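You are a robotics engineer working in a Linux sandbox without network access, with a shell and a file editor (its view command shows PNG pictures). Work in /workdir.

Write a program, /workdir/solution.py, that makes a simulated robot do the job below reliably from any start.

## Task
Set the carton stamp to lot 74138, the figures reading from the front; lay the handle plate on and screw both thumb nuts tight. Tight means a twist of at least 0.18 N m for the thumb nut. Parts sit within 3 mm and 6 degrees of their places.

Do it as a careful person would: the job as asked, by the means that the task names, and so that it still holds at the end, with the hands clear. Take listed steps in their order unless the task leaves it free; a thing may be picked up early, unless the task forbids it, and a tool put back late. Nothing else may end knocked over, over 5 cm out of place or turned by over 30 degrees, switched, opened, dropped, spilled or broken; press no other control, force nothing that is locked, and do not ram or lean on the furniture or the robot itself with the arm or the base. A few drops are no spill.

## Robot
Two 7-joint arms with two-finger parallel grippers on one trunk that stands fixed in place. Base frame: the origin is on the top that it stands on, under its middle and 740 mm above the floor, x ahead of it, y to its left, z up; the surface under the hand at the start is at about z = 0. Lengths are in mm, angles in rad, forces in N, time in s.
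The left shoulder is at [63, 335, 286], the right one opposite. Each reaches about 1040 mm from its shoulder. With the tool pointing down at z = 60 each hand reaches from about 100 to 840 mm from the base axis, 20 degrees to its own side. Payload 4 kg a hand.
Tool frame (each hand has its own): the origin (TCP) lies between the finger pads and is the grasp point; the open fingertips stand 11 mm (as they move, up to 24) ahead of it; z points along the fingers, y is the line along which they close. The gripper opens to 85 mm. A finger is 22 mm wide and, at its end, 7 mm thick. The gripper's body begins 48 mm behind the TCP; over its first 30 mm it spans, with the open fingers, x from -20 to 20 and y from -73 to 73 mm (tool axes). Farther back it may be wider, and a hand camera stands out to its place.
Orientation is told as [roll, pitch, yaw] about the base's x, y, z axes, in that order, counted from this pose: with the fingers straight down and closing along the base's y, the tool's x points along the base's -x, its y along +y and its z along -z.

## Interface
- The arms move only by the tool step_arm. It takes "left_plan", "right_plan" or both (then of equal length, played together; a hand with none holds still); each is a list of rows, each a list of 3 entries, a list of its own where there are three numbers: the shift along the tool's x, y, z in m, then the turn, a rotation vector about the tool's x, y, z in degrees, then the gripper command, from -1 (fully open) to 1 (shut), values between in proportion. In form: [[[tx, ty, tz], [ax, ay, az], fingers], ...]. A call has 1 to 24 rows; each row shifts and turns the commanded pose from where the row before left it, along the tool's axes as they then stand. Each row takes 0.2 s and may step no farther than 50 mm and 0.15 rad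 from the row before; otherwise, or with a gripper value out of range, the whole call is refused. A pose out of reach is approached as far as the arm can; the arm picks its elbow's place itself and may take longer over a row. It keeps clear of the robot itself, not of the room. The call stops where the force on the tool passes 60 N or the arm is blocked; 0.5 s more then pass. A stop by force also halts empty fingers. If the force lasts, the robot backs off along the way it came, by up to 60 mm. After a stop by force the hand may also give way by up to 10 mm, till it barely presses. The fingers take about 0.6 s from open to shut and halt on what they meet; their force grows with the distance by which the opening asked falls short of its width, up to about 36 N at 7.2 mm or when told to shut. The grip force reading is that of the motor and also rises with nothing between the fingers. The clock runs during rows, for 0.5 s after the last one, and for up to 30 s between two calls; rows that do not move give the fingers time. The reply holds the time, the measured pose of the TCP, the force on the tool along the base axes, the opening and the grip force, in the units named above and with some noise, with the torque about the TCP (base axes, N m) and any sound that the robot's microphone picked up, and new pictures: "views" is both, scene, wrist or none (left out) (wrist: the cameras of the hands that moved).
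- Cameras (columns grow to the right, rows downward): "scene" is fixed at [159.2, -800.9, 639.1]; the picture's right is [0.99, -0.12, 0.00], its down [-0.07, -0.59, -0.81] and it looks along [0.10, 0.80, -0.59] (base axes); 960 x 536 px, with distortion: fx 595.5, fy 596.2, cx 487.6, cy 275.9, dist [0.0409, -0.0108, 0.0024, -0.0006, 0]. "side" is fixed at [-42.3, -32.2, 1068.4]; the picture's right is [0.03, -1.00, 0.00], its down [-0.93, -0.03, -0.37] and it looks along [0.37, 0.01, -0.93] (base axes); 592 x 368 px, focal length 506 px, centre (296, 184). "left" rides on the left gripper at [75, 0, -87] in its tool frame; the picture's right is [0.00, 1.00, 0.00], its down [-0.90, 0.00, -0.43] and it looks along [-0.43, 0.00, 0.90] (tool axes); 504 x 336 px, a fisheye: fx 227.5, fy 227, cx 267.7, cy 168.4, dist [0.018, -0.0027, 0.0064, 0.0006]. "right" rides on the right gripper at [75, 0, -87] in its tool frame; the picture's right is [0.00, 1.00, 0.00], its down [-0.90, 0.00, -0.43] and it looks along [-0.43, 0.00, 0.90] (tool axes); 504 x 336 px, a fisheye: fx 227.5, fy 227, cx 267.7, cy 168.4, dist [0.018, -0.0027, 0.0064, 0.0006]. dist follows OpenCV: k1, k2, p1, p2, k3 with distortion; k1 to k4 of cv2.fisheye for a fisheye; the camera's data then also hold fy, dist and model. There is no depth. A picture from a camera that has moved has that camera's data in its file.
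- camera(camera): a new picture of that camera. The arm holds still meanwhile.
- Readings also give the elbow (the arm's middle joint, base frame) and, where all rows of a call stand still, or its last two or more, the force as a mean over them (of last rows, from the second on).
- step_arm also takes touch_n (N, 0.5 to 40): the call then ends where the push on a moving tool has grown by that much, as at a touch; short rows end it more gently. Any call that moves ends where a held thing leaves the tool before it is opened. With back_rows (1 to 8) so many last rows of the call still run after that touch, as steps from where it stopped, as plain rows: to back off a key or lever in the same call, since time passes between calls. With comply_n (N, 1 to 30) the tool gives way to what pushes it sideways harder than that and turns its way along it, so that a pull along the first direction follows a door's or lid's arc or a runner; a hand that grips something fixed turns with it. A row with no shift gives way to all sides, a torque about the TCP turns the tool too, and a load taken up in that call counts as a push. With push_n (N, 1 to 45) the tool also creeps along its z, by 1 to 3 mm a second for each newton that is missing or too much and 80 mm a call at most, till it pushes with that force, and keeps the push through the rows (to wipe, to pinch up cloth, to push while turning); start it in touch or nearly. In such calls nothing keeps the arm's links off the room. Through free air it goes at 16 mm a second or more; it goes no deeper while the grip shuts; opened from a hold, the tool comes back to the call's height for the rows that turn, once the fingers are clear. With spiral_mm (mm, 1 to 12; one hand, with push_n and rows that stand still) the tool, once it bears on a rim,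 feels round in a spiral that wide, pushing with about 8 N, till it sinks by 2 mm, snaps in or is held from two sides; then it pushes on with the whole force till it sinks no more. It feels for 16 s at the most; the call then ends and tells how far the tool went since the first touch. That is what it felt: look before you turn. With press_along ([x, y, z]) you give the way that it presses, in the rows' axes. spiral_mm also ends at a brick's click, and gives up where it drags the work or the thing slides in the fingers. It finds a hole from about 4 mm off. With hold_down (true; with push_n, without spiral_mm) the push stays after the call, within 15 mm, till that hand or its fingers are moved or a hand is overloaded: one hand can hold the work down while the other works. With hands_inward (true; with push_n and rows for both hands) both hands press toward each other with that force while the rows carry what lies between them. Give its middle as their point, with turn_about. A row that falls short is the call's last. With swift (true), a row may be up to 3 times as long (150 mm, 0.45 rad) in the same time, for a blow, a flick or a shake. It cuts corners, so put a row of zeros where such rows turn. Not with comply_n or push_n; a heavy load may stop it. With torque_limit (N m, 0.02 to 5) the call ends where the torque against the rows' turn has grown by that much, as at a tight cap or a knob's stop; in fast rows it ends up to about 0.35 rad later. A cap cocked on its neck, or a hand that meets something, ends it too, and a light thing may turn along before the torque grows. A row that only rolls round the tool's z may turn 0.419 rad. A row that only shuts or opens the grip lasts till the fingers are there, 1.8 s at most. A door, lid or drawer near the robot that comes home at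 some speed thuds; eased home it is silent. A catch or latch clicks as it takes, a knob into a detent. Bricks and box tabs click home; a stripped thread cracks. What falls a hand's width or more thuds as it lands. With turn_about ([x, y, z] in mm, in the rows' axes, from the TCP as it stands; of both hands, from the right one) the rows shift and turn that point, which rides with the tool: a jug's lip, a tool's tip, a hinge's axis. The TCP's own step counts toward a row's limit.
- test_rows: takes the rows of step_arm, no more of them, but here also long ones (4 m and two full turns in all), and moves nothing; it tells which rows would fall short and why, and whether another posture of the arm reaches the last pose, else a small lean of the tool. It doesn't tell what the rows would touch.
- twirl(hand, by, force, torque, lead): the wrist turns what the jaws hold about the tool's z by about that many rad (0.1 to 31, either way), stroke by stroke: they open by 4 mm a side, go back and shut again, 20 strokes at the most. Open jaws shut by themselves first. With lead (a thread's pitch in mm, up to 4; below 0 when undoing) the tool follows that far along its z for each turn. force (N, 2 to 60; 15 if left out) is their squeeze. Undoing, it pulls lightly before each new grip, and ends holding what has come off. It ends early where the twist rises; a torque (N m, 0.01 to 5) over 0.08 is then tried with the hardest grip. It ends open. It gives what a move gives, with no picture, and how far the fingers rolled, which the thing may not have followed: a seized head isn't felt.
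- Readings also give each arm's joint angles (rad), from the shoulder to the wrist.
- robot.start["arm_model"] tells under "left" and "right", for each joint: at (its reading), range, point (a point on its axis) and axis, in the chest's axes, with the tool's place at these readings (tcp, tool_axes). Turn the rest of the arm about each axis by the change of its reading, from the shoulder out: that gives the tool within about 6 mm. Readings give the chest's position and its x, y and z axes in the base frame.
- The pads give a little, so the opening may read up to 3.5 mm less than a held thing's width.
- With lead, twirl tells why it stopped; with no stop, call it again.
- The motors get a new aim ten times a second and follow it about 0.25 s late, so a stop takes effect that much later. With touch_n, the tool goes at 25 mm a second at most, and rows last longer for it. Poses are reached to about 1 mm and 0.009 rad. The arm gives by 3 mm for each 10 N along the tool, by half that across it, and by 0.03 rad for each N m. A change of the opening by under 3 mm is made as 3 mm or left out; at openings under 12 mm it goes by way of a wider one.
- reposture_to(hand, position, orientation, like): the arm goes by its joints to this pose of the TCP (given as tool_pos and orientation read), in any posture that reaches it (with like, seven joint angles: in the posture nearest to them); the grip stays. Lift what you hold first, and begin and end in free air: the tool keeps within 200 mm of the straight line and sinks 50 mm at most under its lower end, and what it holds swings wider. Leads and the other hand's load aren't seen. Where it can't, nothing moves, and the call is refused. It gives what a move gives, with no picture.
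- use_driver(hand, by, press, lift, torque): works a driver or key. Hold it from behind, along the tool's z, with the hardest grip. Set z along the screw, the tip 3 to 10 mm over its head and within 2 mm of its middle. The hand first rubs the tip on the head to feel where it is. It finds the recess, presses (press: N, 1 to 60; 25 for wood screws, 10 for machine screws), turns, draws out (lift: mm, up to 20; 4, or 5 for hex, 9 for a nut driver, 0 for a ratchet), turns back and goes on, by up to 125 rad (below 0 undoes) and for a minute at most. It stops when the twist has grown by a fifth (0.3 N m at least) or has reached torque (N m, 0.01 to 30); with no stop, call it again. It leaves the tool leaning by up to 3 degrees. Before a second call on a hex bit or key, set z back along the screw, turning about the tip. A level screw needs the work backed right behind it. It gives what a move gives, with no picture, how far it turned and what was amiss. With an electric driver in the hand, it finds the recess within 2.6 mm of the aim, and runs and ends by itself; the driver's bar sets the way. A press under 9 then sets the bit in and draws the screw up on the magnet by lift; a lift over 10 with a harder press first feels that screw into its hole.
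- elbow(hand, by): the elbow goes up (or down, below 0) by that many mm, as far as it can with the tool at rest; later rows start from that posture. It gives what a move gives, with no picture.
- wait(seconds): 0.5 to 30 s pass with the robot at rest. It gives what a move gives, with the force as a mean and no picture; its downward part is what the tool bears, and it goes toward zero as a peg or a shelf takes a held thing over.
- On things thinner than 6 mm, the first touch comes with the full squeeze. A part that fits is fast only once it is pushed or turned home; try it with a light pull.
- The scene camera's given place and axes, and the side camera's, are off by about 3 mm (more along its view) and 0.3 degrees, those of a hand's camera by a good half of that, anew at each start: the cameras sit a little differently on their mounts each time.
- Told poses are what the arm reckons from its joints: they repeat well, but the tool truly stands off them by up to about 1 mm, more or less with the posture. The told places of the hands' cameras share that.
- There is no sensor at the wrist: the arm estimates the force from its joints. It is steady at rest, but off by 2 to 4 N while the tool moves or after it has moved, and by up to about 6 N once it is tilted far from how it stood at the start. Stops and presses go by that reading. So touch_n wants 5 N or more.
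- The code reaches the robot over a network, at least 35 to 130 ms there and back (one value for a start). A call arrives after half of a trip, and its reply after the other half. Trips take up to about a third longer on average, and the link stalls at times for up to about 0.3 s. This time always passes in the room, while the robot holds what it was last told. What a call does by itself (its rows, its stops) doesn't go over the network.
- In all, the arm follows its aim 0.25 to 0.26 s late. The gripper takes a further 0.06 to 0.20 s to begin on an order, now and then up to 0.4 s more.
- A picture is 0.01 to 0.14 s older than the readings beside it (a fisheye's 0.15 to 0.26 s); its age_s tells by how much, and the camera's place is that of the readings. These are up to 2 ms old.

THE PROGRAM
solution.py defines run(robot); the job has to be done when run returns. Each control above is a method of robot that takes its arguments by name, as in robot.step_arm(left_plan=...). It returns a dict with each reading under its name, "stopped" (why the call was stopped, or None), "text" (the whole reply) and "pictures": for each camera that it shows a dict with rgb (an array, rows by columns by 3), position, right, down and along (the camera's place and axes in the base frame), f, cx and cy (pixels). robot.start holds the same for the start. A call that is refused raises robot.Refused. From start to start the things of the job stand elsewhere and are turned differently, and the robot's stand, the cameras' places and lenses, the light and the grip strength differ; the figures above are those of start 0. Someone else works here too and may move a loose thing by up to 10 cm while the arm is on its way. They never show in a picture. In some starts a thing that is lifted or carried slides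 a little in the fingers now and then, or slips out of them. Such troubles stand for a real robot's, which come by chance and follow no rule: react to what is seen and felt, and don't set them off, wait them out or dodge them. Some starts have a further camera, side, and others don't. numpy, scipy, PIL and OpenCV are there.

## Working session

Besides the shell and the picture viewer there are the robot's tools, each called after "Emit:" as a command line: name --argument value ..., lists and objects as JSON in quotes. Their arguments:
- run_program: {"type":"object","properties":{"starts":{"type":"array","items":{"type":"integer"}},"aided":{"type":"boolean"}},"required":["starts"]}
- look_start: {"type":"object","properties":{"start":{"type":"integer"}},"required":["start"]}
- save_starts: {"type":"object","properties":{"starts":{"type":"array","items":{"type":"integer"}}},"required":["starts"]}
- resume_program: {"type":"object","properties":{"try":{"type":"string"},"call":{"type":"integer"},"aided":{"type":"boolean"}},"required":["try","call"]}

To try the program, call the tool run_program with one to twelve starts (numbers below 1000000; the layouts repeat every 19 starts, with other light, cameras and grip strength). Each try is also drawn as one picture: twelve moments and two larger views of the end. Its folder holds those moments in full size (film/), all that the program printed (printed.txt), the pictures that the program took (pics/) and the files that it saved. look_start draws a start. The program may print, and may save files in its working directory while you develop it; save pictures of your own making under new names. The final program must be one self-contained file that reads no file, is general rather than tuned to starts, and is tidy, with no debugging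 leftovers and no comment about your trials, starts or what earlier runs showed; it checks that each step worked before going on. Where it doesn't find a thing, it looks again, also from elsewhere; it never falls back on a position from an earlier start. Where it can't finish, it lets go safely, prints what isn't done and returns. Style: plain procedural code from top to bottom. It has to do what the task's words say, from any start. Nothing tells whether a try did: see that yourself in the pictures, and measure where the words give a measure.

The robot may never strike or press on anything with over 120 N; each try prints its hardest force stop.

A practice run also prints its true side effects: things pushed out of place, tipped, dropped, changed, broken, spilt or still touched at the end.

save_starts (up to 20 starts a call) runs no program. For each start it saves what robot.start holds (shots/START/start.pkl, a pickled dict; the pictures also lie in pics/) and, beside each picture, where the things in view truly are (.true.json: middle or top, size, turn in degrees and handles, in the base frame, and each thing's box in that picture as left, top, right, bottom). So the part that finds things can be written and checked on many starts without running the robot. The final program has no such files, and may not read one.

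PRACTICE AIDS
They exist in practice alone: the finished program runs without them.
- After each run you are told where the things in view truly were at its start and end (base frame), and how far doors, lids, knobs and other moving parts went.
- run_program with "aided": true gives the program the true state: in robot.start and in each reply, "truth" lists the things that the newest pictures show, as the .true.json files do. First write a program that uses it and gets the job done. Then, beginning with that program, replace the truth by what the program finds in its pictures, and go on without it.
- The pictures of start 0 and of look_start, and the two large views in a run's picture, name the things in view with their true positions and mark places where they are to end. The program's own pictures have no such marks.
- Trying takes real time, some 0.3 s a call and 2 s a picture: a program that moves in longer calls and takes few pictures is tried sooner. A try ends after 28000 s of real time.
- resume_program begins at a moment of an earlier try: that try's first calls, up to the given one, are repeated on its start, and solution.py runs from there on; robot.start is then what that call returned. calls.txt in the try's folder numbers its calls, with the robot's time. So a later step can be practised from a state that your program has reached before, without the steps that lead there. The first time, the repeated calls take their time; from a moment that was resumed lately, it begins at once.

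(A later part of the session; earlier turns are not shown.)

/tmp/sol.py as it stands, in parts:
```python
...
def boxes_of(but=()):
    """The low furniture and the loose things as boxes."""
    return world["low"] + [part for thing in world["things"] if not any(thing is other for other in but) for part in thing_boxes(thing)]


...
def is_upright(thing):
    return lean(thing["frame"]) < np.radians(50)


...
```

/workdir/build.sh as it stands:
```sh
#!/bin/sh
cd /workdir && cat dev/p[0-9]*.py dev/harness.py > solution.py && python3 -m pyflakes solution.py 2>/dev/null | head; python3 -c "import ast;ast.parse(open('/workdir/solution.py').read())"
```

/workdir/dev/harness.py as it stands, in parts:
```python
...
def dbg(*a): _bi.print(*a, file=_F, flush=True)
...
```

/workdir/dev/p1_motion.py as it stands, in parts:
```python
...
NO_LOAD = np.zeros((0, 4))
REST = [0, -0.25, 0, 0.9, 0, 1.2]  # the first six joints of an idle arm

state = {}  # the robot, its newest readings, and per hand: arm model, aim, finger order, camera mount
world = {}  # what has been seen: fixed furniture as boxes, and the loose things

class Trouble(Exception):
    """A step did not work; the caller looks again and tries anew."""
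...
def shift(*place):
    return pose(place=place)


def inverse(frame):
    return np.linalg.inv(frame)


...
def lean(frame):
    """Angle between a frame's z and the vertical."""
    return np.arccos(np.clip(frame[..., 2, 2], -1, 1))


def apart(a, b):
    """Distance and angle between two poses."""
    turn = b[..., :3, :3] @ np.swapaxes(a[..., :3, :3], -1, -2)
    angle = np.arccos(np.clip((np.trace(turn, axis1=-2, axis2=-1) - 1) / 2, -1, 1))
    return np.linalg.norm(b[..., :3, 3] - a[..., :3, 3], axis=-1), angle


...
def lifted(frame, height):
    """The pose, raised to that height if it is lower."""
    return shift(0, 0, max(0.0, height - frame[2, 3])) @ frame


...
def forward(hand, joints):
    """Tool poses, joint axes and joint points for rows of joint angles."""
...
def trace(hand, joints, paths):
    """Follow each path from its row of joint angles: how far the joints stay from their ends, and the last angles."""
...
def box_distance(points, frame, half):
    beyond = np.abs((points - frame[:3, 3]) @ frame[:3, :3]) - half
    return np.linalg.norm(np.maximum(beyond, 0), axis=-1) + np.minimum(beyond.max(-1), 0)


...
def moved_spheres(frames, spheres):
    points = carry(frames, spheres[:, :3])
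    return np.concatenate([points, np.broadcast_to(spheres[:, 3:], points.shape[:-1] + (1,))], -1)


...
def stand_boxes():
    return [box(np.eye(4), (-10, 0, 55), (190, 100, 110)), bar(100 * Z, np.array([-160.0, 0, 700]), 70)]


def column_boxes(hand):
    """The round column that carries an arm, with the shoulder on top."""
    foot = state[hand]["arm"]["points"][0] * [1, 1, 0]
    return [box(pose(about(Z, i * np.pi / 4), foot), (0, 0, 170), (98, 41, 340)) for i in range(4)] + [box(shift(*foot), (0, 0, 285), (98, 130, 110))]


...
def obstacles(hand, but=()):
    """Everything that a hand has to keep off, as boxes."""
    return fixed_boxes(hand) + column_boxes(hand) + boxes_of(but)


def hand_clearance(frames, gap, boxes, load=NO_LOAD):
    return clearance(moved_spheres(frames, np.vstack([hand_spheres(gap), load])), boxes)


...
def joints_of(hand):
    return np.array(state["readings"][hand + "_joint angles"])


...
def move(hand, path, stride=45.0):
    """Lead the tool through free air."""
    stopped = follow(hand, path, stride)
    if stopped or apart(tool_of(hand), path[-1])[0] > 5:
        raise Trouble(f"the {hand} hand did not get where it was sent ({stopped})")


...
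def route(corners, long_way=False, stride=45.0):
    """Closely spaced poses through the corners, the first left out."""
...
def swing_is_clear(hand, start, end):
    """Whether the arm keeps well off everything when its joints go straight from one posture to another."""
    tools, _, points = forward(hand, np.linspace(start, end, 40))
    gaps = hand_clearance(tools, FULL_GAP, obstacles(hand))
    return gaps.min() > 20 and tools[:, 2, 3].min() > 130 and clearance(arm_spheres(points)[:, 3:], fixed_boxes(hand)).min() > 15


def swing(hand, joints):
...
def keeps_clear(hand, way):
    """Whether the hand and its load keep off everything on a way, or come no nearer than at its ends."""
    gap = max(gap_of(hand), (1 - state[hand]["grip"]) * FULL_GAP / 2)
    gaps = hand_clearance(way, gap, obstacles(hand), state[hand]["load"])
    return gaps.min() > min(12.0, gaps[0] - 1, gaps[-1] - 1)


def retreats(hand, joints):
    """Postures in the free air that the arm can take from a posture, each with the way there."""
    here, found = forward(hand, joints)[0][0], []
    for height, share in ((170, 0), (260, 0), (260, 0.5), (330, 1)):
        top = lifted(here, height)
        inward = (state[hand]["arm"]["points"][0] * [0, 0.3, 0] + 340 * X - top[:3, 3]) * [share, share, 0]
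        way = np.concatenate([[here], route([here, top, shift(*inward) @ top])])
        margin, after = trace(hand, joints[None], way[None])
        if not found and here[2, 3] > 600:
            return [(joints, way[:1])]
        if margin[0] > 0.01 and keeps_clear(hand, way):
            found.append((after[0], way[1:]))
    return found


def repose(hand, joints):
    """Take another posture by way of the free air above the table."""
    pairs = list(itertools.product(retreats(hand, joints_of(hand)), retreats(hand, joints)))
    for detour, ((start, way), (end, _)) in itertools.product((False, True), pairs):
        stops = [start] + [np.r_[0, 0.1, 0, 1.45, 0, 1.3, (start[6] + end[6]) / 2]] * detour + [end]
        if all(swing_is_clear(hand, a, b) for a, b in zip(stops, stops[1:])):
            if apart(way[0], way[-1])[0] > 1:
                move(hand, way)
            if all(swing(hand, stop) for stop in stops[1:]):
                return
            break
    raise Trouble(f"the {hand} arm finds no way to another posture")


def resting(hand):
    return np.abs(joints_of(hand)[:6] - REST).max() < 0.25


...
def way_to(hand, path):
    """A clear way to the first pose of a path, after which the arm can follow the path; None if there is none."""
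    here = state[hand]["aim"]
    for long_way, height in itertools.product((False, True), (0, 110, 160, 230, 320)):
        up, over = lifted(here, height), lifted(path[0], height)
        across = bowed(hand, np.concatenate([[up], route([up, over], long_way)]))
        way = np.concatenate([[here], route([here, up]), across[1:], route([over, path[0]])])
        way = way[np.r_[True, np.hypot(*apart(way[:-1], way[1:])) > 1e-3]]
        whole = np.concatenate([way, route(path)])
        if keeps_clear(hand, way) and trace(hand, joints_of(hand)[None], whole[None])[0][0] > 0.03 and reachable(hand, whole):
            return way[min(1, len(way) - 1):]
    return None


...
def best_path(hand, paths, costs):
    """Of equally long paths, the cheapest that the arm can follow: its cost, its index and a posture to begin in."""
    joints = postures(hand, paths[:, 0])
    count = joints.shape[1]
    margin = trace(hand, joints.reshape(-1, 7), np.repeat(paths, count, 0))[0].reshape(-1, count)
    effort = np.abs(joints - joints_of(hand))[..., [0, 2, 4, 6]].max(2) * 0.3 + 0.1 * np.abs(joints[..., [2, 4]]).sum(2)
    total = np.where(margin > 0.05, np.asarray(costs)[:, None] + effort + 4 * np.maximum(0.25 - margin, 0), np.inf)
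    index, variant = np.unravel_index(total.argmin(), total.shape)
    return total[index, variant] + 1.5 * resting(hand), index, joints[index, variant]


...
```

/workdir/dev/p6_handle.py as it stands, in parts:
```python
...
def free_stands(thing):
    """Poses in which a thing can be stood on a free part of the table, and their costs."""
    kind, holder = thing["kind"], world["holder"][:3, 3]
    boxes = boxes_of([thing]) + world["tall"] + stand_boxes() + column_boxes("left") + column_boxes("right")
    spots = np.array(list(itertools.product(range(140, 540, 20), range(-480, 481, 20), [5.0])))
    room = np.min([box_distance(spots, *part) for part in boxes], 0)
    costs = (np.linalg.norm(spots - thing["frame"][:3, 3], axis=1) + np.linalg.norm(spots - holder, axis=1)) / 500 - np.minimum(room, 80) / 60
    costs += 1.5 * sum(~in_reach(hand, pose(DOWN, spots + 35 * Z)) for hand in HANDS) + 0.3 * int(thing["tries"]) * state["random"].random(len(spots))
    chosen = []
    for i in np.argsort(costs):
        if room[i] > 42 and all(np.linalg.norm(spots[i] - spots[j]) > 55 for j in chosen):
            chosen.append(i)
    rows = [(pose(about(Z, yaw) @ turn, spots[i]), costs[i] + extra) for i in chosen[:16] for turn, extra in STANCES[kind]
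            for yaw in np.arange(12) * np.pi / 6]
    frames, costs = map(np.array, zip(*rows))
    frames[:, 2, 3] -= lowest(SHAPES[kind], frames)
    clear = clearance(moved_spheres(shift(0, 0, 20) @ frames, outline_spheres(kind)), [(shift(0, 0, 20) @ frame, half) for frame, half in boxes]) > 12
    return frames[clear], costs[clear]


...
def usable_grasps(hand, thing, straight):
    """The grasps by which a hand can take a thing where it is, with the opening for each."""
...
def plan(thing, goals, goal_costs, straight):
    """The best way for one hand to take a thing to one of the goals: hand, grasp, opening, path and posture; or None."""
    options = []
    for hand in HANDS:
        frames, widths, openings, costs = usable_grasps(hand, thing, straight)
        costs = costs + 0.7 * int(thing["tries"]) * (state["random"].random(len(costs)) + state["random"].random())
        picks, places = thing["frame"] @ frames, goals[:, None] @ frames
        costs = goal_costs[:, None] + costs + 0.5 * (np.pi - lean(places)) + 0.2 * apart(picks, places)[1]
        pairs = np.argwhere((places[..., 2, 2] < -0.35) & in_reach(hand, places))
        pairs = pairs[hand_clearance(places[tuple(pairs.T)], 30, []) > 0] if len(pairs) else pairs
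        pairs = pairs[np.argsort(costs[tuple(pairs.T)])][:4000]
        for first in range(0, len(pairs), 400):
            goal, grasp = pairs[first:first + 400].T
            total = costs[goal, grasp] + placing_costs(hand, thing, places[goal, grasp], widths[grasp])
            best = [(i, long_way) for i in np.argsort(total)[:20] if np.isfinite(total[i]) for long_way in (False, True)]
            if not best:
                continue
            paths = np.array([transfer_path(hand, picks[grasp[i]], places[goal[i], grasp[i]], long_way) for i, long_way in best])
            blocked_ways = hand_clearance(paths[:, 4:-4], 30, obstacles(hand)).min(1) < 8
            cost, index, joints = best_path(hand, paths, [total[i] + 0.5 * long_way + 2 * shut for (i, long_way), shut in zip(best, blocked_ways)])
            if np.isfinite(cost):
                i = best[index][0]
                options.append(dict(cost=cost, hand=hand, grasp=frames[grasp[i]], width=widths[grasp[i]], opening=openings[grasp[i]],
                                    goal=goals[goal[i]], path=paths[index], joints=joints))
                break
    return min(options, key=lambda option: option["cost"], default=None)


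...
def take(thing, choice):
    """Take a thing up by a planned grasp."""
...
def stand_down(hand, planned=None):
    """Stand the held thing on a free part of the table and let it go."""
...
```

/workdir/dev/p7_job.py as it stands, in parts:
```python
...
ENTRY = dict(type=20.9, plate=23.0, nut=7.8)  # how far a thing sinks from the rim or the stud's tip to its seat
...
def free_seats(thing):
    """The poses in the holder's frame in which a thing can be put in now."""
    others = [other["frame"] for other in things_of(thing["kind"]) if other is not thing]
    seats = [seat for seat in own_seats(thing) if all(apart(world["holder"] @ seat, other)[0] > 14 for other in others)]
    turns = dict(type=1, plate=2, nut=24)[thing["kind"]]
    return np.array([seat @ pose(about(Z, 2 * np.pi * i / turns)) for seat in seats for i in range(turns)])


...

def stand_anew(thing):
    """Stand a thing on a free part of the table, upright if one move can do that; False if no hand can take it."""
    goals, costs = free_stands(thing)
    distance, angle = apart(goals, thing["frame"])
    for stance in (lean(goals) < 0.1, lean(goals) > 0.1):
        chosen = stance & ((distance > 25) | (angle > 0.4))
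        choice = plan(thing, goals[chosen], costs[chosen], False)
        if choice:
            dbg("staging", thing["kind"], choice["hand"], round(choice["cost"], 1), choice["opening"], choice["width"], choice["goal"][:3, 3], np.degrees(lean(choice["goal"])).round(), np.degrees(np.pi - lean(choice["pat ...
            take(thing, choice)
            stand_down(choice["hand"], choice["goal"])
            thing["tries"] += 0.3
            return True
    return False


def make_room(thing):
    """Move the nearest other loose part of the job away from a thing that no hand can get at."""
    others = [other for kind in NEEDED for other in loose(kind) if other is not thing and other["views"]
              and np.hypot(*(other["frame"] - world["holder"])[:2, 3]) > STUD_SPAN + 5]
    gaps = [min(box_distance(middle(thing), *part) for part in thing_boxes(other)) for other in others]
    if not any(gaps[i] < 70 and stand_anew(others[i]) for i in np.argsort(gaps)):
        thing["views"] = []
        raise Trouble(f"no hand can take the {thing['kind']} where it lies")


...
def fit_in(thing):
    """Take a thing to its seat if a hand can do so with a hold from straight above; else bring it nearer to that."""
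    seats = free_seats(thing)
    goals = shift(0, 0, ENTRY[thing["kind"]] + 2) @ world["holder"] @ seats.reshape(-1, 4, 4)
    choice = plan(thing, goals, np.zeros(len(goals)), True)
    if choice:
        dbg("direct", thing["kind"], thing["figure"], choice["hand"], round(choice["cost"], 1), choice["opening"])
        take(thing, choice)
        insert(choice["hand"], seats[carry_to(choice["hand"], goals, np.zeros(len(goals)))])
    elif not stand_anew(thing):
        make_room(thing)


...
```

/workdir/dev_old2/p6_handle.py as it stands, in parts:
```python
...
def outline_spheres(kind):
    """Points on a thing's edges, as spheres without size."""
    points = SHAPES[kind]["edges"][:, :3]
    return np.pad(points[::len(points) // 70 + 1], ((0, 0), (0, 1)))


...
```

```bash
cd /workdir && cat dev/p2_camera.py dev/mock.py dev/harness.py /tmp/t12.py
```

```text
# ---------------------------------------------------------------- hand cameras

NOMINAL_MOUNT = pose(about(Y, np.radians(-25.5)) @ about(Z, np.pi / 2), (75, 0, -87))
DISC = cv2.getStructuringElement(cv2.MORPH_ELLIPSE, (9, 9))
PAINTS = ("wood", "ivory", "red", "blue", "slate", "dark", "bore", "steel", "paper", "shade")


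def above(values, limit, width):
    return np.clip((values - limit) / width, -1, 1)


def colours_of(rgb):
    """Warmth, greenness and lightness of each pixel."""
    red, green, blue = np.moveaxis(np.log(cv2.GaussianBlur(rgb.astype(np.float32), (0, 0), 0.9) + 4), 2, 0)
    return np.dstack([red - blue, green - (red + blue) / 2, (red + green + blue) / 3])


def table_colour(pictures):
    """The colour of the well-lit table, which fills most of the pictures."""
    colours = np.vstack([colours_of(picture["rgb"])[20:200:3, 90:420:3].reshape(-1, 3) for picture in pictures])
    colours = colours[colours[:, 2] > np.percentile(colours[:, 2], 40)]
    return np.median(colours[colours[:, 0] > np.percentile(colours[:, 0], 80) - 0.15], 0)


def paint_maps(rgb, table):
    """How much each pixel looks like each paint, from -1 to 1; colours are judged against the table's."""
    warmth, green, light = np.moveaxis(colours_of(rgb) - table.astype(np.float32), 2, 0)
    lit = light[(np.abs(warmth) < 0.09) & (light > -0.7)]
    light = light - (np.percentile(lit, 65) if len(lit) > 3000 else 0)
    unprinted = cv2.morphologyEx(light, cv2.MORPH_CLOSE, DISC)
    around = cv2.morphologyEx(light, cv2.MORPH_CLOSE, np.ones((45, 45), np.uint8))
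    reddish = np.minimum(above(0.15 * warmth - green, 0.13, 0.05), above(light, -2.6, 0.3))
    grey = above(-warmth, 0.13 + 0.1 * np.minimum(light, 0), 0.06)
    maps = dict(wood=[-grey, -reddish, above(light, -2.2, 0.3)],
                ivory=[grey, above(warmth, -0.35, 0.05), above(unprinted, -0.85, 0.25), -reddish],
                red=[reddish],
                blue=[above(-warmth, 0.48 - 0.13 * np.minimum(light, 0), 0.06), above(-green, -0.12, 0.05)],
                slate=[above(-warmth, 0.22, 0.08), above(-light, 0.05, 0.12), above(-green, -0.12, 0.05)],
                dark=[above(-warmth, 0.0, 0.12), above(-light, 0.5, 0.15), above(around - light, 0.25, 0.2)],
                bore=[above(cv2.morphologyEx(light, cv2.MORPH_BLACKHAT, np.ones((17, 17), np.uint8)), 0.3, 0.3), above(-light, 0.7, 0.3)],
                steel=[grey, above(warmth, -0.5, 0.06), above(light, -0.45 + 0.5 * above(-warmth, 0.42, 0.05).clip(0), 0.25)],
                paper=[grey, above(unprinted, -0.45, 0.25), above(warmth, -0.45, 0.05)], shade=[-light])
    return np.dstack([np.min(maps[paint], 0) for paint in PAINTS])


def finger_boxes(gap):
    """The parts of the hand that its camera sees, in the tool frame."""
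    tip, boxes = fingertip(gap), [box(np.eye(4), (0, 0, -95), (44, 90, 66))]
    for side in (1, -1):
        knee, hip = np.array([0, side * (gap / 2 + 16), tip - 44]), np.array([0, side * 45, -75])
        boxes += [box(np.eye(4), (0, side * (gap / 2 + 4), tip - 19), (23, 9, 39)),
                  box(np.eye(4), (0, side * (gap / 2 + 10), tip - 26), (20, 10, 36)),
                  box(np.eye(4), (knee + hip) / 2, (36, abs(knee[1] - hip[1]) + 28, knee[2] - hip[2] + 12))]
    return boxes


def uncovered(view, boxes):
    """A mask of the pixels that look at the table past all of the boxes."""
    height, width = view["rgb"].shape[:2]
    eye = view["camera"][:3, 3]
    ways = rays(view, np.dstack(np.meshgrid(np.arange(1, width, 3.0), np.arange(1, height, 3.0))))
    ends = eye + ways * (eye[2] / np.maximum(-ways[..., 2:], 0.1))
    return cv2.resize((~blocked(eye, ends, boxes)).astype(np.float32), (width, height))


def view_of(hand, picture, tool, gap):
    """A picture with its lens, the pose of the tool that carried the camera, and maps made from it."""
    rgb = picture["rgb"]
    view = dict(hand=hand, tool=tool, gap=gap, rgb=rgb, focal=np.array([picture["f"], picture["fy"]]),
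                centre=np.array([picture["cx"], picture["cy"]]), dist=np.array(picture["dist"]),
                camera=tool @ state[hand]["mount"], smooth=cv2.GaussianBlur(rgb.astype(np.float32), (0, 0), 0.6))
    view["unprinted"] = cv2.morphologyEx(view["smooth"], cv2.MORPH_CLOSE, DISC)
    lens = cv2.circle(np.zeros(rgb.shape[:2], np.float32), view["centre"].astype(int), 250, 1, -1)
    lens *= uncovered(view, [(tool @ frame, half) for frame, half in finger_boxes(gap)])
    view["open"] = cv2.erode(lens, np.ones((5, 5), np.uint8), borderValue=0)
    view["known"] = view["open"] * uncovered(view, stand_boxes() + arm_boxes("left")[:-1] + arm_boxes("right")[:-1])
    return view


def painted(view):
    """Add the paint maps to a view, without the walls and the leaflet, which are as pale as the types."""
    view["known"] = view["known"] * uncovered(view, world["tall"])
    view["paints"] = paint_maps(view["rgb"], state[view["hand"]]["table"]) * view["known"][..., None]
    return view


def snap(hand):
    """A view from a hand's camera, once the arm has come to rest."""
    state["readings"] = state["robot"].wait(seconds=0.5)
    return view_of(hand, state["robot"].camera(camera=hand)["pictures"][hand], tool_of(hand), gap_of(hand))


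def bend_of(view, angle):
    square, (a, b, c, d) = angle * angle, view["dist"]
    return 1 + square * (a + square * (b + square * (c + square * d)))


def project(view, points):
    """Pixels of points in the base frame."""
    local = (points - view["camera"][:3, 3]) @ view["camera"][:3, :3]
    radius = np.hypot(local[..., 0], local[..., 1]) + 1e-9
    angle = np.arctan2(radius, local[..., 2])
    return local[..., :2] * (angle * bend_of(view, angle) / radius)[..., None] * view["focal"] + view["centre"]


def rays(view, pixels):
    """Unit directions of pixels in the base frame."""
    flat = (pixels - view["centre"]) / view["focal"]
    radius = np.linalg.norm(flat, axis=-1) + 1e-9
    angle = radius
    for _ in range(6):
        angle = radius / bend_of(view, angle)
    local = np.concatenate([flat * (np.sin(angle) / radius)[..., None], np.cos(angle)[..., None]], -1)
    return local @ view["camera"][:3, :3].T


def blocked(eye, points, boxes):
    """Whether a box stands between the eye (or each of many eyes) and each point."""
    hidden = np.zeros(np.broadcast_shapes(eye.shape, points.shape)[:-1], bool)
    for frame, half in boxes:
        start, way = (eye - frame[:3, 3]) @ frame[:3, :3], (points - eye) @ frame[:3, :3] + 1e-9
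        one, two = (-half - start) / way, (half - start) / way
        enter, leave = np.minimum(one, two).max(-1), np.maximum(one, two).min(-1)
        hidden |= (enter < leave) & (enter < 0.998) & (leave > 0)
    return hidden


def look_at(target, distance, earlier=(), facing=None, but=()):
    """A view of a point from about that distance, from a direction unlike those of earlier views."""
    tilts = [np.zeros(3)] + [0.35 * sign * axis for axis in (X, Y) for sign in (1, -1)]
    turns = np.array([about(Z, yaw) @ rot(tilt) @ DOWN for yaw in np.arange(12) * np.pi / 6 for tilt in tilts])
    sights = unit(np.array([(0, 0.05, 1), (0, -0.3, 1), (0.45, -0.15, 1), (-0.45, -0.15, 1), (0, 0.3, 1)]))
    offsets = carry(NOMINAL_MOUNT, np.vstack([sights * distance, sights * (distance + 45)]))
    tools = pose(turns[:, None], target - np.einsum("tij,sj->tsi", turns, offsets)).reshape(-1, 4, 4)
    eyes = spot(tools, NOMINAL_MOUNT[:3, 3])
    ways = unit(eyes - target)
    costs = 1.5 * np.abs(np.arccos(ways[:, 2]) - 0.5) + 1.2 * (np.pi - lean(tools))
    if facing is not None:
        costs = 4 * np.arccos(ways @ unit(facing)) + 0.5 * (np.pi - lean(tools))
    costs += 0.03 * (np.linalg.norm(eyes - target, axis=1) - distance) + 0.15 * state["random"].random(len(costs))
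    for view in earlier:
        costs += 8 * np.maximum(0.8 - np.arccos(np.clip(ways @ unit(view["camera"][:3, 3] - target), -1, 1)), 0)
    options = []
    for hand in HANDS:
        usable = in_reach(hand, tools) & (ways[:, 2] > 0.5) & (hand_clearance(tools, FULL_GAP, obstacles(hand)) > 18)
        total = costs + 4.0 * blocked(eyes, target, obstacles(hand, but))
        total += 0.3 * apart(tools, state[hand]["aim"])[1] * (not resting(hand))
        picks = np.flatnonzero(usable)[np.argsort(total[usable])][:40]
        if len(picks):
            cost, index, joints = best_path(hand, tools[picks, None], total[picks])
            options += [(cost, hand, tools[picks[index]], joints)] * int(np.isfinite(cost))
    for _, hand, tool, joints in sorted(options, key=lambda option: option[0]):
        try:
            rest(OTHER[hand])
            set_gap(hand, FULL_GAP)
            go(hand, tool[None], joints)
            return painted(snap(hand))
        except Trouble as trouble:
            print(trouble)
    raise Trouble("no camera can be brought to look there")


"""kinematic mock of the robot with true perception: tests planning and job logic only"""
import sys,time,copy,traceback; sys.path.insert(0,'/workdir/dev')
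from off import *
from scipy.spatial.transform import Rotation
WORLDS={}
for i in (0,1): WORLDS.update(pickle.load(open(f'/workdir/dev/worlds{i}.pkl','rb')))
class Refused(Exception): pass
class Mock:
    Refused=Refused
    def __init__(s,m,W,things):
        s.m=m; s.W=W; s.start=dict(W['start']); s.start['pictures']={h:None for h in m.HANDS}
        s.q={h:np.array(s.start[h+'_joint angles']) for h in m.HANDS}; s.gap={h:85.3 for h in m.HANDS}; s.t=0; s.things=things; s.held={}; s.n=dict(swing=0,snap=0,step=0); s.min=99; s.notes=[]
    def tool(s,h): return s.m.forward(h,s.q[h])[0][0]
    def reply(s,stopped=None,text=''):
        r=dict(stopped=stopped,text=text,time=s.t,pictures={h:None for h in s.m.HANDS})
        for h in s.m.HANDS:
            T=s.tool(h); r[h+'_tool_pos']=T[:3,3].tolist(); r[h+'_orientation']=Rotation.from_matrix(T[:3,:3]@s.m.DOWN).as_euler('xyz').tolist()
            r[h+'_joint angles']=s.q[h].tolist(); r[h+'_finger_gap']=s.gap[h]; r[h+'_contact_force']=[0,0,0]
        return r
    def walk(s,h,rows,do):
        m=s.m; q=s.q[h].copy(); T=s.tool(h); lo,hi=m.state[h]['arm']['range'].T
        for sh,tu,g in rows:
            if do and (np.linalg.norm(sh)>0.0501 or np.linalg.norm(tu)>np.degrees(0.15)): raise Refused('row')
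            G=T@m.pose(m.rot(np.radians(tu)),np.array(sh)*1000)
            for P in m.glide(T,G,1+int(np.linalg.norm(sh)/0.05+np.linalg.norm(tu)/8)): q=np.clip(m.converge(h,q[None],P[None],4)[0],lo,hi)
            T=G; d,a=m.apart(m.forward(h,q)[0][0],T)
            if d>2 or a>0.02:
                if do: s.q[h]=q; s.notes.append('SHORT')
                return False
            if do:
                s.q[h]=q; s.t+=0.2; s.grip(h,g); s.check(h)
        return True
    def check(s,h):
        m=s.m; T=s.tool(h)
        if h in s.held: s.held[h][0]['frame']=T@s.held[h][1]
        B=s.W['world']['tall']+s.W['world']['low']+m.stand_boxes()+m.arm_boxes(m.OTHER[h],s.q[m.OTHER[h]])+[b for t in s.things if not(h in s.held and t is s.held[h][0]) and not t.get('done') for b in m.thing_boxes(t)]
        c=m.hand_clearance(T[None],s.gap[h],B)[0]
        if c<-0.5: s.notes.append(f'HIT{c:.1f}@{T[:3,3].round()}')
    def grip(s,h,g):
        m=s.m; want=42.5*(1-g); T=s.tool(h)
        if h in s.held:
            if want>s.gap[h]+1:
                t=s.held.pop(h)[0]; s.gap[h]=want; p=m.carry(m.inverse(s.W['world']['holder']),t['frame'][None,:3,3])[0]
                if abs(p[0])<85 and abs(p[1])<3:
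                    t['frame'][2,3]=dict(type=26.5,plate=78,nut=68.7)[t['kind']]; t['done']=True
            return
        if want<s.gap[h]:
            for t in s.things:
                if np.linalg.norm(t['frame'][:3,3]-T[:3,3])>70: continue
                P=m.carry(m.inverse(T)@t['frame'],np.vstack([m.SHAPES[t['kind']]['edges'][:,:3],m.SHAPES[t['kind']]['patches'][:,:3]]))
                P=P[(np.abs(P[:,0])<11)&(P[:,2]<m.fingertip(25))&(P[:,2]>-15)&(np.abs(P[:,1])<s.gap[h]/2+1)]
                if len(P)>3:
                    w=np.ptp(P[:,1])
                    if want<w: s.gap[h]=w; s.held[h]=(t,m.inverse(T)@t['frame']); return
        s.gap[h]=want
    def step_arm(s,left_plan=None,right_plan=None,**o):
        h='left' if left_plan else 'right'; s.n['step']+=1; s.t+=0.6
        assert len(left_plan or right_plan)<=24
        return s.reply(None if s.walk(h,left_plan or right_plan,True) else 'short')
    def test_rows(s,left_plan=None,right_plan=None):
        h='left' if left_plan else 'right'
        return s.reply(text='ok' if s.walk(h,left_plan or right_plan,False) else 'fall short')
    def reposture_to(s,hand,position,orientation,like):
        s.t+=1+np.abs(s.q[hand]-like).max()/0.4; s.n['swing']+=1
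        for q in np.linspace(s.q[hand],like,20): s.q[hand]=q; s.check(hand)
        return s.reply()
    def wait(s,seconds): s.t+=seconds; return s.reply()
    def camera(s,camera): s.n['snap']+=1; return s.reply()
    def twirl(s,hand,by,**k):
        t=min([t for t in s.things if t['kind']=='nut'],key=lambda t:np.linalg.norm(t['frame'][:3,3]-s.tool(hand)[:3,3]))
        a=min(by,(t['frame'][2,3]-61.2)/1.25*2*np.pi); t['frame'][2,3]-=a*1.25/2/np.pi; s.t+=10+4*abs(a); s.gap[hand]=39
        return dict(s.reply(stopped='the twist at the wrist rose to the torque asked for' if a<by else None),**{'fingers rolled':a})
def rig(m,W,things,verbose):
    R=Mock(m,W,things); m.dbg=(lambda *a:print('  ',*a)) if verbose else (lambda *a:None); m.print=lambda *a:(R.notes.append(' '.join(map(str,a))),m.dbg('>>',*a))
    m.view_of=lambda hand,p,tool,gap:dict(hand=hand,tool=tool,gap=gap,camera=tool@m.NOMINAL_MOUNT)
    m.painted=lambda v:v; m.table_colour=lambda p:0; m.calibrate=lambda *a:None
    m.map_furniture=lambda v:m.world.update(copy.deepcopy(W['world']))
    def near(kind,p): return min([t for t in things if t['kind']==kind],key=lambda t:np.linalg.norm(m.middle(t)-p))
    m.sightings=lambda kind,views,count,near=None:[dict(kind=kind,frame=t['frame'].copy(),score=1,views=[],figure=None,tries=0) for t in things if t['kind']==kind and not m.is_taken(m.middle(t))][:count]
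    m.locate=lambda kind,p,views,but=(),g=():(near(kind,p)['frame'].copy(),.6)
    m.refit=lambda kind,g,views,but=():(near(kind,m.middle(dict(kind=kind,frame=g[0])))['frame'].copy() if kind!='nut' else m.pose(g[0][:3,:3],near(kind,g[0][:3,3])['frame'][:3,3]),.6)
    m.bears_out=lambda v,t,F,least:np.linalg.norm(m.middle(near(t['kind'],m.middle(t)))-m.middle(t))<9
    def showing(views,p,but=()):
        o=[]
        for v in views:
            l=m.spot(m.inverse(v['camera']),p)
            if abs(l[0])<1.2*l[2] and -.75*l[2]<l[1]<.35*l[2]: o.append(v)
        return o
    m.showing=showing; m.shows_well=lambda v,p,kind,but=():np.linalg.norm(v['camera'][:3,3]-p)<m.LOOK_DISTANCE[kind]+65 and bool(showing([v],p))
    m.read_figure=lambda F,v:(near('type',F[:3,3])['figure'] if m.lean(F)<.9 else None,F)
    def align(shape,F,views,*a,**k):
        h=views[0]['hand']
        return (R.held[h][0]['frame'].copy() if h in R.held and shape is m.SHAPES[R.held[h][0]['kind']] else F.copy()),.6
    m.align=align
    return R
def shuffle(m,W,things,rng):
    """move some things to random free places"""
    for t in things:
        if rng.random()<0.5 and (t['kind']!='type' or t['figure'] in m.LOT):
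            for _ in range(60):
                F=t['frame'].copy(); F[:2,3]+=rng.uniform(-75,75,2)
                turn=m.levelled(F)[:3,:3] if t['kind']!='type' else m.about([m.X,m.Y][rng.integers(2)],rng.choice([0,1,1,2,3])*np.pi/2)
                if t['kind']=='nut': turn=np.eye(3)
                F[:3,:3]=m.about(m.Z,rng.uniform(0,7))@turn; F[2,3]-=m.lowest(m.SHAPES[t['kind']],F)
                B=W['world']['tall']+W['world']['low']+m.stand_boxes()+[m.box(np.eye(4),(60,y,50),(110,110,100)) for y in(330,-330)]+[b for u in things if u is not t for b in m.thing_boxes(u)]
                P=m.carry(F,m.SHAPES[t['kind']]['edges'][:,:3])
                if min(m.box_distance(P,*b).min() for b in B)>8 and F[0,3]>110: t['frame']=F; break
if __name__=='__main__':
    verbose='-v' in sys.argv
    for a in [a for a in sys.argv[1:] if a[0]!='-']:
        s,seed=(list(map(int,a.split(':')))+[0])[:2]
        m=source(); W=WORLDS[s]; things=copy.deepcopy(W['things'])
        if seed: shuffle(m,W,things,np.random.default_rng(seed*100+s))
        R=rig(m,W,things,verbose); t0=time.time()
        try: m.run(R); res='ran'
        except m.Trouble as e: res='TROUBLE '+str(e)
        except Exception: res=traceback.format_exc()
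        print(a,res,'done',sum(bool(t.get('done')) for t in things),f'sim{R.t:.0f} cpu{time.time()-t0:.0f}',R.n,list(dict.fromkeys(R.notes))[-6:],flush=True)


# ======== development harness (not part of the final program)
import pickle as _pk, time as _tm, traceback as _tb
np.set_printoptions(precision=2, suppress=True, linewidth=170)
_LOG = []
import builtins as _bi
_F = open('debug.txt', 'w')
def dbg(*a): _bi.print(*a, file=_F, flush=True)
def print(*a):
    dbg('>>', *a); _SAID.append(' '.join(map(str, a)))
_SAID = []
_run, _snap = run, snap
def snap(hand):
    v = _snap(hand)
    _LOG.append(dict(view={k: v[k] for k in ('hand','tool','gap','rgb','focal','centre','dist','camera')}, joints={h: joints_of(h) for h in HANDS}, truth=_W.truth, call=_W.n, time=state["readings"]["time"], tag=_tb.extract_stack()[-2].name))
    return v
class _W:
    n = 0; truth = None
    def __init__(s, r): s.r = r; s.start = r.start; s.Refused = r.Refused
    def __getattr__(s, name):
        f = getattr(s.r, name)
        def g(**k):
            _W.n += 1
            try: out = f(**k)
            except s.r.Refused as e:
                dbg(f'   [{_W.n}] {name} REFUSED', e); raise
            if 'truth' in out: _W.truth = out['truth']
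            if name == 'test_rows':
                if 'short' in out['text']: dbg(f'   [{_W.n}] test', out['text'][:200])
            elif name != 'camera':
                h = k.get('hand') or ('left' if 'left_plan' in k else 'right' if 'right_plan' in k else 'right')
                extra = {a: b for a, b in k.items() if a not in ('left_plan', 'right_plan', 'hand', 'position', 'orientation', 'like')}
                known = ('left_', 'right_', 'chest', 'time', 'left joints', 'right joints', 'head')
                more = [l for l in out['text'].split('\n') if not l.startswith(known)]
                dbg(f'   [{_W.n}] t={out["time"]} {name} {h[0]} {extra or ""} p={out[h + "_tool_pos"]} o={out[h + "_orientation"]} gap={out[h + "_finger_gap"]} F={out[h + "_contact_force"]}', *[m[:260] for m in more])
            return out
        return g
def run(robot):
    t0 = _tm.time()
    try: _run(_W(robot))
    finally:
        _bi.print('real', round(_tm.time() - t0), 'cpu', round(_tm.process_time()), '|', ' | '.join(_SAID[-2:])[-300:])
        _pk.dump(dict(log=_LOG, start={k: v for k, v in robot.start.items() if k != 'pictures'}, pictures={h: p for h, p in robot.start.get('pictures', {}).items() if h in HANDS}), open('log.pkl', 'wb'))
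import sys; sys.path.insert(0,'dev')
from mock import *
import itertools
s=int(sys.argv[1]); m=source(); W=WORLDS[s]; things=copy.deepcopy(W['things']); R=rig(m,W,things,False)
class Stop(BaseException): pass
_c=m.carry_to; _w=m.way_to; _r=m.repose
def why(hand,path):
    here=m.state[hand]['aim']; print(' joints',m.joints_of(hand),'from',here[:3,3],'to',path[0][:3,3],path[-1][:3,3],'turn',m.apart(here,path[0])[1])
    for lw,h in itertools.product((False,True),(0,160,320)):
        up,over=m.lifted(here,h),m.lifted(path[0],h)
        across=m.bowed(hand,np.concatenate([[up],m.route([up,over],lw)]))
        way=np.concatenate([[here],m.route([here,up]),across[1:],m.route([over,path[0]])]); whole=np.concatenate([way,m.route(path)])
        mg,q=m.trace(hand,m.joints_of(hand)[None],whole[None])
        print('  ',lw,h,m.keeps_clear(hand,way),mg,q)
def carry_to(hand,goals,costs):
    try: return _c(hand,goals,costs)
    except m.Trouble:
        t=m.state[hand]['thing']; tools=goals@m.inverse(t['held']); print('CARRY',hand,t['kind'],len(goals),m.placing_costs(hand,t,tools[:2],np.full(len(tools[:2]),t['width'])))
        why(hand,np.array([m.shift(0,0,25)@tools[0],m.shift(0,0,-20)@tools[0]])); raise
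def repose(hand,joints):
    try: return _r(hand,joints)
    except m.Trouble:
        q=m.joints_of(hand); A,B=m.retreats(hand,q),m.retreats(hand,joints)
        print('REPOSE',hand,q,m.forward(hand,q)[0][0][:3,3],'->',joints,m.forward(hand,joints)[0][0][:3,3],len(A),len(B),'other',m.joints_of(m.OTHER[hand]))
        for (a,_),(b,_) in list(itertools.product(A,B))[-2:]:
            tools,_,pts=m.forward(hand,np.linspace(a,b,40)); g=m.hand_clearance(tools,85,m.obstacles(hand))
            print('   ',a,b,round(g.min()),tools[g.argmin(),:3,3],round(tools[:,2,3].min()),round(m.clearance(m.arm_spheres(pts)[:,3:],m.fixed_boxes(hand)).min()))
        raise
m.carry_to=carry_to; m.repose=repose
m.run(R); print(list(dict.fromkeys(R.notes)))
```

```bash
cd /workdir && cp -r dev dev_old3 && python - <<'EOF'
import re
p='dev/p1_motion.py'; s=open(p).read()
a=s.index('def retreats('); b=s.index('def resting(')
s=s[:a]+'''def retreats(hand, joints):
    """Postures in the free air that the arm can take from a posture, each with the way there."""
    here, eased = forward(hand, [joints, np.r_[joints[:6], np.clip(joints[6], -2.6, 2.6)]])[0]
    if here[2, 3] > 600:
        return [(joints, here[None])]
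    inward, found = (state[hand]["arm"]["points"][0] * [0, 0.3, 0] + 340 * X - here[:3, 3]) * [1, 1, 0], []
    for height, share in ((170, 0), (260, 0), (200, 0.25), (260, 0.5), (330, 1)):
        way = np.concatenate([[here], route([here, lifted(here, 110), shift(*share * inward) @ lifted(eased, height)])])
        margin, after = trace(hand, joints[None], way[None])
        if margin[0] > 0 and keeps_clear(hand, way):
            found.append((after[0], way[1:]))
    return found


def repose(hand, joints):
    """Take another posture by way of the free air above the table."""
    pairs = list(itertools.product(retreats(hand, joints_of(hand)), retreats(hand, joints)))
    for detour, ((start, way), (end, _)) in itertools.product(range(4), pairs):
        between = [[], [np.r_[RAISED, 0, 1.3, (start[6] + end[6]) / 2]], [np.r_[RAISED, start[4:]], np.r_[RAISED, end[4:]]],
                   [np.r_[REST, start[6]], np.r_[RAISED, 0, 1.3, end[6]]]][detour]
        stops = [start, *between, end]
        if all(swing_is_clear(hand, a, b) for a, b in zip(stops, stops[1:])):
            if apart(way[-1], state[hand]["aim"])[0] > 10:
                move(hand, way)
            if all(swing(hand, stop) for stop in stops[1:]):
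                return
            break
    raise Trouble(f"the {hand} arm finds no way to another posture")


'''+s[b:]
s=s.replace('''REST = [0, -0.25, 0, 0.9, 0, 1.2]  # the first six joints of an idle arm
''','''REST = [0, -0.25, 0, 0.9, 0, 1.2]  # the first six joints of an idle arm
RAISED = [0, 0.1, 0, 1.45]  # the first four joints of an arm that holds its wrist high over the table
TRAVEL_HEIGHTS = (0, 110, 150, 200, 260, 330)
''')
s=s.replace("itertools.product((False, True), (0, 110, 160, 230, 320))","itertools.product((False, True), TRAVEL_HEIGHTS)")
s=s.replace("0.1 * np.abs(joints[..., [2, 4]]).sum(2)","np.abs(joints[..., [2, 4]]) @ [0.1, 0.4]")
s=s.replace("return gaps.min() > 20 and tools[:, 2, 3].min() > 130 and","return gaps.min() > min(20, gaps[0] - 1) and tools[:, 2, 3].min() > 130 and")
open(p,'w').write(s)

p='dev/p6_handle.py'; s=open(p).read()
s=s.replace('''            blocked_ways = hand_clearance(paths[:, 4:-4], 30, obstacles(hand)).min(1) < 8
            cost, index, joints = best_path(hand, paths, [total[i] + 0.5 * long_way + 2 * shut for (i, long_way), shut in zip(best, blocked_ways)])
''','''            gaps = [hand_clearance(path[4:-4], 30, boxes, moved_spheres(inverse(frames[grasp[i]]), outline_spheres(thing["kind"]))).min()
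                    for path, (i, _) in zip(paths, best)]
            cost, index, joints = best_path(hand, paths, [total[i] + 0.5 * long_way + 6 * (gap < 14) for (i, long_way), gap in zip(best, gaps)])
''')
s=s.replace('''        frames, widths, openings, costs = usable_grasps(hand, thing, straight)
''','''        (frames, widths, openings, costs), boxes = usable_grasps(hand, thing, straight), obstacles(hand, [thing])
''')
s=s.replace('''    boxes = boxes_of([thing]) + world["tall"] + stand_boxes() + column_boxes("left") + column_boxes("right")
    spots = np.array(list(itertools.product(range(140, 540, 20), range(-480, 481, 20), [5.0])))
    room = np.min([box_distance(spots, *part) for part in boxes], 0)
''','''    tall = world["tall"] + stand_boxes() + column_boxes("left") + column_boxes("right")
    boxes = boxes_of([thing]) + tall
    spots = np.array(list(itertools.product(range(140, 540, 20), range(-480, 481, 20), [5.0])))
    room = np.min([box_distance(spots, *part) for part in boxes] + [box_distance(spots, *part) - 60 for part in tall], 0)
''')
open(p,'w').write(s)

p='dev/p7_job.py'; s=open(p).read()
a=s.index('def stand_anew('); b=s.index('def make_room(')
s=s[:a]+'''def entries(thing):
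    """The poses from which a thing can be lowered into a free seat."""
    return shift(0, 0, ENTRY[thing["kind"]] + 2) @ world["holder"] @ free_seats(thing)


def onward_cost(thing, frame, stands):
    """What the next move of a thing would cost if it stood in that pose: to its seat, or from lying to upright."""
    before, thing["frame"] = thing["frame"], frame
    goals = entries(thing) if is_upright(thing) else stands[lean(stands) < 0.1]
    choice = plan(thing, goals, np.zeros(len(goals)), is_upright(thing))
    thing["frame"] = before
    return choice["cost"] if choice else 30


def stand_anew(thing):
    """Stand a thing on a free part of the table, upright if one move can do that; False if no hand can take it."""
    stands, costs = free_stands(thing)
    distance, angle = apart(stands, thing["frame"])
    for stance in (lean(stands) < 0.1, lean(stands) > 0.1):
        left, choices = stance & ((distance > 25) | (angle > 0.4)), []
        while len(choices) < 6 and all(onward > 7 for onward, _ in choices):
            choice = plan(thing, stands[left], costs[left], False)
            if not choice:
                break
            choices.append((onward_cost(thing, choice["goal"], stands), choice))
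            away, turned = apart(stands, choice["goal"])
            left &= (away > 120) | (turned > 0.6)
        if choices:
            onward, choice = min(choices, key=lambda entry: entry[0] + entry[1]["cost"])
            dbg("staging", thing["kind"], choice["hand"], round(choice["cost"], 1), round(onward, 1), len(choices), choice["opening"], choice["width"], choice["goal"][:3, 3], np.degrees(lean(choice["goal"])).round(), np.degrees(np.pi - lean(choice["path"][[1, -1]])))
            take(thing, choice)
            stand_down(choice["hand"], choice["goal"])
            thing["tries"] += 0.3
            return True
    return False


'''+s[b:]
s=s.replace('''    seats = free_seats(thing)
    goals = shift(0, 0, ENTRY[thing["kind"]] + 2) @ world["holder"] @ seats.reshape(-1, 4, 4)
''','''    seats, goals = free_seats(thing), entries(thing)
''')
s=s.replace("for seat in seats for i in range(turns)])","for seat in seats for i in range(turns)]).reshape(-1, 4, 4)")
open(p,'w').write(s)
EOF
cat > mockall.sh <<'EOF'
#!/bin/bash
# usage: mockall.sh list...
cd /workdir; export OMP_NUM_THREADS=1
printf '%s\n' "$@" | xargs -P2 -n1 python dev/mock.py 2>&1 | cut -c1-330
EOF
chmod +x mockall.sh; ./build.sh; time ./mockall.sh 0 1 2 3 4 5 6 7 9 10 11 12 14 15
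```

```text
1 ran done 8 sim826 cpu34 {'swing': 4, 'snap': 117, 'step': 263} ['The stamp is set to lot 74138, with both nuts tight.']
0 ran done 8 sim864 cpu38 {'swing': 9, 'snap': 119, 'step': 267} ['The stamp is set to lot 74138, with both nuts tight.']
3 ran done 8 sim793 cpu28 {'swing': 8, 'snap': 108, 'step': 238} ['The stamp is set to lot 74138, with both nuts tight.']
2 ran done 8 sim930 cpu37 {'swing': 16, 'snap': 129, 'step': 284} ['HIT-8.3@[401. 482. 330.]', 'the left arm finds no way to another posture', 'no camera can be brought to look there', 'a type is missing; looking over the table again', 'The stamp is set to lot 74138, with both nuts tight.']
4 ran done 8 sim831 cpu28 {'swing': 9, 'snap': 111, 'step': 249} ['HIT-0.5@[224.  61.  90.]', 'The stamp is set to lot 74138, with both nuts tight.']
5 ran done 8 sim861 cpu41 {'swing': 9, 'snap': 117, 'step': 266} ['The stamp is set to lot 74138, with both nuts tight.']
6 ran done 8 sim845 cpu39 {'swing': 2, 'snap': 118, 'step': 273} ['the left arm finds no way to another posture', 'The stamp is set to lot 74138, with both nuts tight.']
7 ran done 8 sim838 cpu33 {'swing': 8, 'snap': 115, 'step': 254} ['HIT-51.9@[450. 541. 305.]', 'HIT-51.9@[450. 541. 330.]', 'HIT-33.9@[441. 522. 330.]', 'HIT-14.8@[432. 504. 330.]', 'the right hand cannot bring the type where it is wanted', 'The stamp is set to lot 74138, with both nuts tight.']
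9 ran done 8 sim782 cpu23 {'swing': 14, 'snap': 96, 'step': 211} ['the right arm finds no way to another posture', 'The stamp is set to lot 74138, with both nuts tight.']
10 ran done 8 sim802 cpu27 {'swing': 10, 'snap': 100, 'step': 219} ['The stamp is set to lot 74138, with both nuts tight.']
11 ran done 8 sim742 cpu18 {'swing': 10, 'snap': 94, 'step': 207} ['The stamp is set to lot 74138, with both nuts tight.']
14 ran done 8 sim775 cpu26 {'swing': 10, 'snap': 100, 'step': 224} ['the left arm finds no way to another posture', 'HIT-0.8@[344. -64.  91.]', 'HIT-0.8@[350. -22.  92.]', 'The stamp is set to lot 74138, with both nuts tight.']
12 ran done 3 sim369 cpu59 {'swing': 11, 'snap': 85, 'step': 183} ['HIT-2.4@[ 420. -280.   59.]', 'a type is missing; looking over the table again', 'the left arm finds no way to another posture', 'SHORT', 'the left hand did not get where it was sent (short)', 'Not done: set the types to 74138; lay the handle plate on; screw the
15 ran done 8 sim855 cpu35 {'swing': 10, 'snap': 109, 'step': 250} ['The stamp is set to lot 74138, with both nuts tight.']
real	3m59.975s
user	7m46.916s
sys	0m4.570s
```

```bash
cd /workdir && export OMP_NUM_THREADS=1; (python dev/mock.py -v 12 2>&1 | grep -v "agree\|in hand\|holder\|DEPTH" | cut -c1-200 | head -50 > /tmp/o12.txt &  python /tmp/t12.py 6 2>&1 | cut -c1-260 | head -12; python /tmp/t12.py 2 2>&1 | cut -c1-260 | head -12; wait); cat /tmp/o12.txt
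```

```text
REPOSE left [-0.26  0.39 -0.7   1.4   0.25  1.45  2.7 ] [487.27 237.3  329.3 ] -> [-0.04 -0.08 -0.13  1.86 -0.01  1.36 -1.66] [330. 300. 330.] 0 5 other [ 0.06 -0.06  0.65  1.83  0.04  1.36 -0.99]
REPOSE left [-0.26  0.39 -0.7   1.4   0.25  1.45  2.7 ] [487.27 237.3  329.3 ] -> [-0.47 -0.23 -0.89  1.89 -0.18  1.4  -1.95] [250. 170. 330.] 0 4 other [ 0.06 -0.06  0.65  1.83  0.04  1.36 -0.99]
REPOSE left [-0.26  0.39 -0.7   1.4   0.25  1.45  2.7 ] [487.27 237.3  329.3 ] -> [ 0.77  0.29  0.05  1.44 -0.02  1.41 -2.29] [380.  40. 330.] 0 5 other [ 0.06 -0.06  0.65  1.83  0.04  1.36 -0.99]
['the left arm finds no way to another posture', 'The stamp is set to lot 74138, with both nuts tight.']
REPOSE left [ 0.05  1.07 -0.76  2.14 -1.98 -1.67 -0.21] [360.   401.51  90.17] -> [-0.14  0.5   0.04  2.07 -0.04  0.57 -1.37] [429.12 390.33  80.45] 3 5 other [ 0.   -0.25  0.    0.9   0.    1.2   1.02]
    [ 0.16  0.85 -0.91  1.98 -2.24 -1.86 -0.04] [ 0.22  0.12 -0.04  1.89  0.01  1.13 -1.83] -37 [617.55 124.48 199.44] 151 30
    [ 0.16  0.85 -0.91  1.98 -2.24 -1.86 -0.04] [ 0.53  0.14 -0.18  1.64  0.03  1.37 -2.29] -35 [566.44 106.32 173.48] 149 30
REPOSE left [ 0.05  1.07 -0.76  2.14 -1.98 -1.67 -0.21] [360.   401.51  90.17] -> [ 0.   -0.25  0.    0.9   0.    1.2  -0.21] [443.8  328.59 858.71] 3 1 other [ 0.   -0.25  0.    0.9   0.    1.2   1.02]
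    [-0.09  0.65 -0.97  2.07 -2.18 -1.85  0.19] [ 0.   -0.25  0.    0.9   0.    1.2  -0.21] -64 [713.98 143.88 723.18] 248 30
    [ 0.16  0.85 -0.91  1.98 -2.24 -1.86 -0.04] [ 0.   -0.25  0.    0.9   0.    1.2  -0.21] -71 [750.24 133.05 472.49] 178 30
REPOSE left [ 0.05  1.07 -0.76  2.14 -1.98 -1.67 -0.21] [360.   401.51  90.17] -> [-0.21  0.43  0.05  1.64 -0.02  1.08 -1.31] [498.24 435.66 210.11] 3 5 other [ 0.   -0.25  0.    0.9   0.    1.2   1.02]
    [ 0.16  0.85 -0.91  1.98 -2.24 -1.86 -0.04] [ 0.12  0.19 -0.05  1.81  0.01  1.14 -1.75] -50 [645.16  45.68 254.68] 148 30
    [ 0.16  0.85 -0.91  1.98 -2.24 -1.86 -0.04] [ 0.47  0.14 -0.25  1.64  0.04  1.37 -2.3 ] -35 [566.83 105.46 174.61] 149 30
REPOSE left [ 0.05  1.07 -0.76  2.14 -1.98 -1.67 -0.21] [360.   401.51  90.17] -> [ 0.   -0.25  0.    0.9   0.    1.2  -0.21] [443.8  328.59 858.71] 3 1 other [ 0.   -0.25  0.    0.9   0.    1.2   1.02]
    [-0.09  0.65 -0.97  2.07 -2.18 -1.85  0.19] [ 0.   -0.25  0.    0.9   0.    1.2  -0.21] -64 [713.98 143.88 723.18] 248 30
    [ 0.16  0.85 -0.91  1.98 -2.24 -1.86 -0.04] [ 0.   -0.25  0.    0.9   0.    1.2  -0.21] -71 [750.24 133.05 472.49] 178 30
   stock plate [ 196.31 -402.88   40.03] 0 None 1 True
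   stock nut [ 318.77 -259.34   15.5 ] 0 None 1 True
   stock nut [ 265.59 -195.09   12.78] 48 None 1 True
   stock type [310.67 159.4   19.39] 0 4 1 True
   stock type [197.66 160.21  30.56] 0 8 1 True
   stock type [333.76 237.96   9.64] 90 None 1 True
   stock type [302.23 349.79  19.39] 0 1 1 True
   stock type [179.48 405.96  12.85] 90 None 1 True
   stock type [268. 310.  31.] 0 0 1 True
   stock type [198. 260.  31.] 0 0 1 True
   stock type [268. 160.  31.] 0 0 1 True
   direct type 4 left 1.6 45.7
   direct type 8 right 2.2 45.7
   staging type right 1.6 1.0 1 39.3 19.3 [ 420.  -280.    19.4] 0.0 [15. 15.]
   direct type 1 right 0.8 45.7
   staging type right 6.3 2.4 1 33.6 19.6 [ 420.   -280.      9.65] 90.0 [0. 0.]
   staging type left 10.1 2.7 3 58.8 38.8 [ 360.   -300.     12.85] 90.0 [30. 30.]
   staging type right 3.5 30 6 45.7 25.7 [ 440.  -260.    19.4] 0.0 [30. 60.]
   >> the right arm finds no way to another posture
   >> the right arm finds no way to another posture
   >> no camera can be brought to look there
   >> the right arm finds no way to another posture
   >> the right arm finds no way to another posture
   >> no camera can be brought to look there
   staging type right 2.4 30 6 39.3 19.3 [ 420.  -280.    19.4] 0.0 [30. 60.]
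   direct type 3 right 0.8 45.7
   >> the fingers did not close on the type
   direct type 3 right 1.7 45.7
   >> the fingers did not close on the type
   direct type 3 right 2.5 45.7
   >> the fingers did not close on the type
   direct type 3 right 3.4 45.7
   >> the fingers did not close on the type
   direct type 3 right 5.5 45.7
   >> the fingers did not close on the type
   >> a type is missing; looking over the table again
   stock type [ 440.  -260.    18.9] 0 7 1 True
   stock type [ 420.  -280.    18.9] 0 3 1 True
   >> the left arm finds no way to another posture
   >> the left arm finds no way to another posture
   >> no camera can be brought to look there
   >> the left hand did not get where it was sent (short)
   >> the left arm finds no way to another posture
   >> no camera can be brought to look there
   stock type [268. 310.  31.] 0 None 1 False
   >> the left arm finds no way to another posture
   >> the left arm finds no way to another posture
   >> no camera can be brought to look there
   >> the left arm finds no way to another posture
   >> the left arm finds no way to another posture
```

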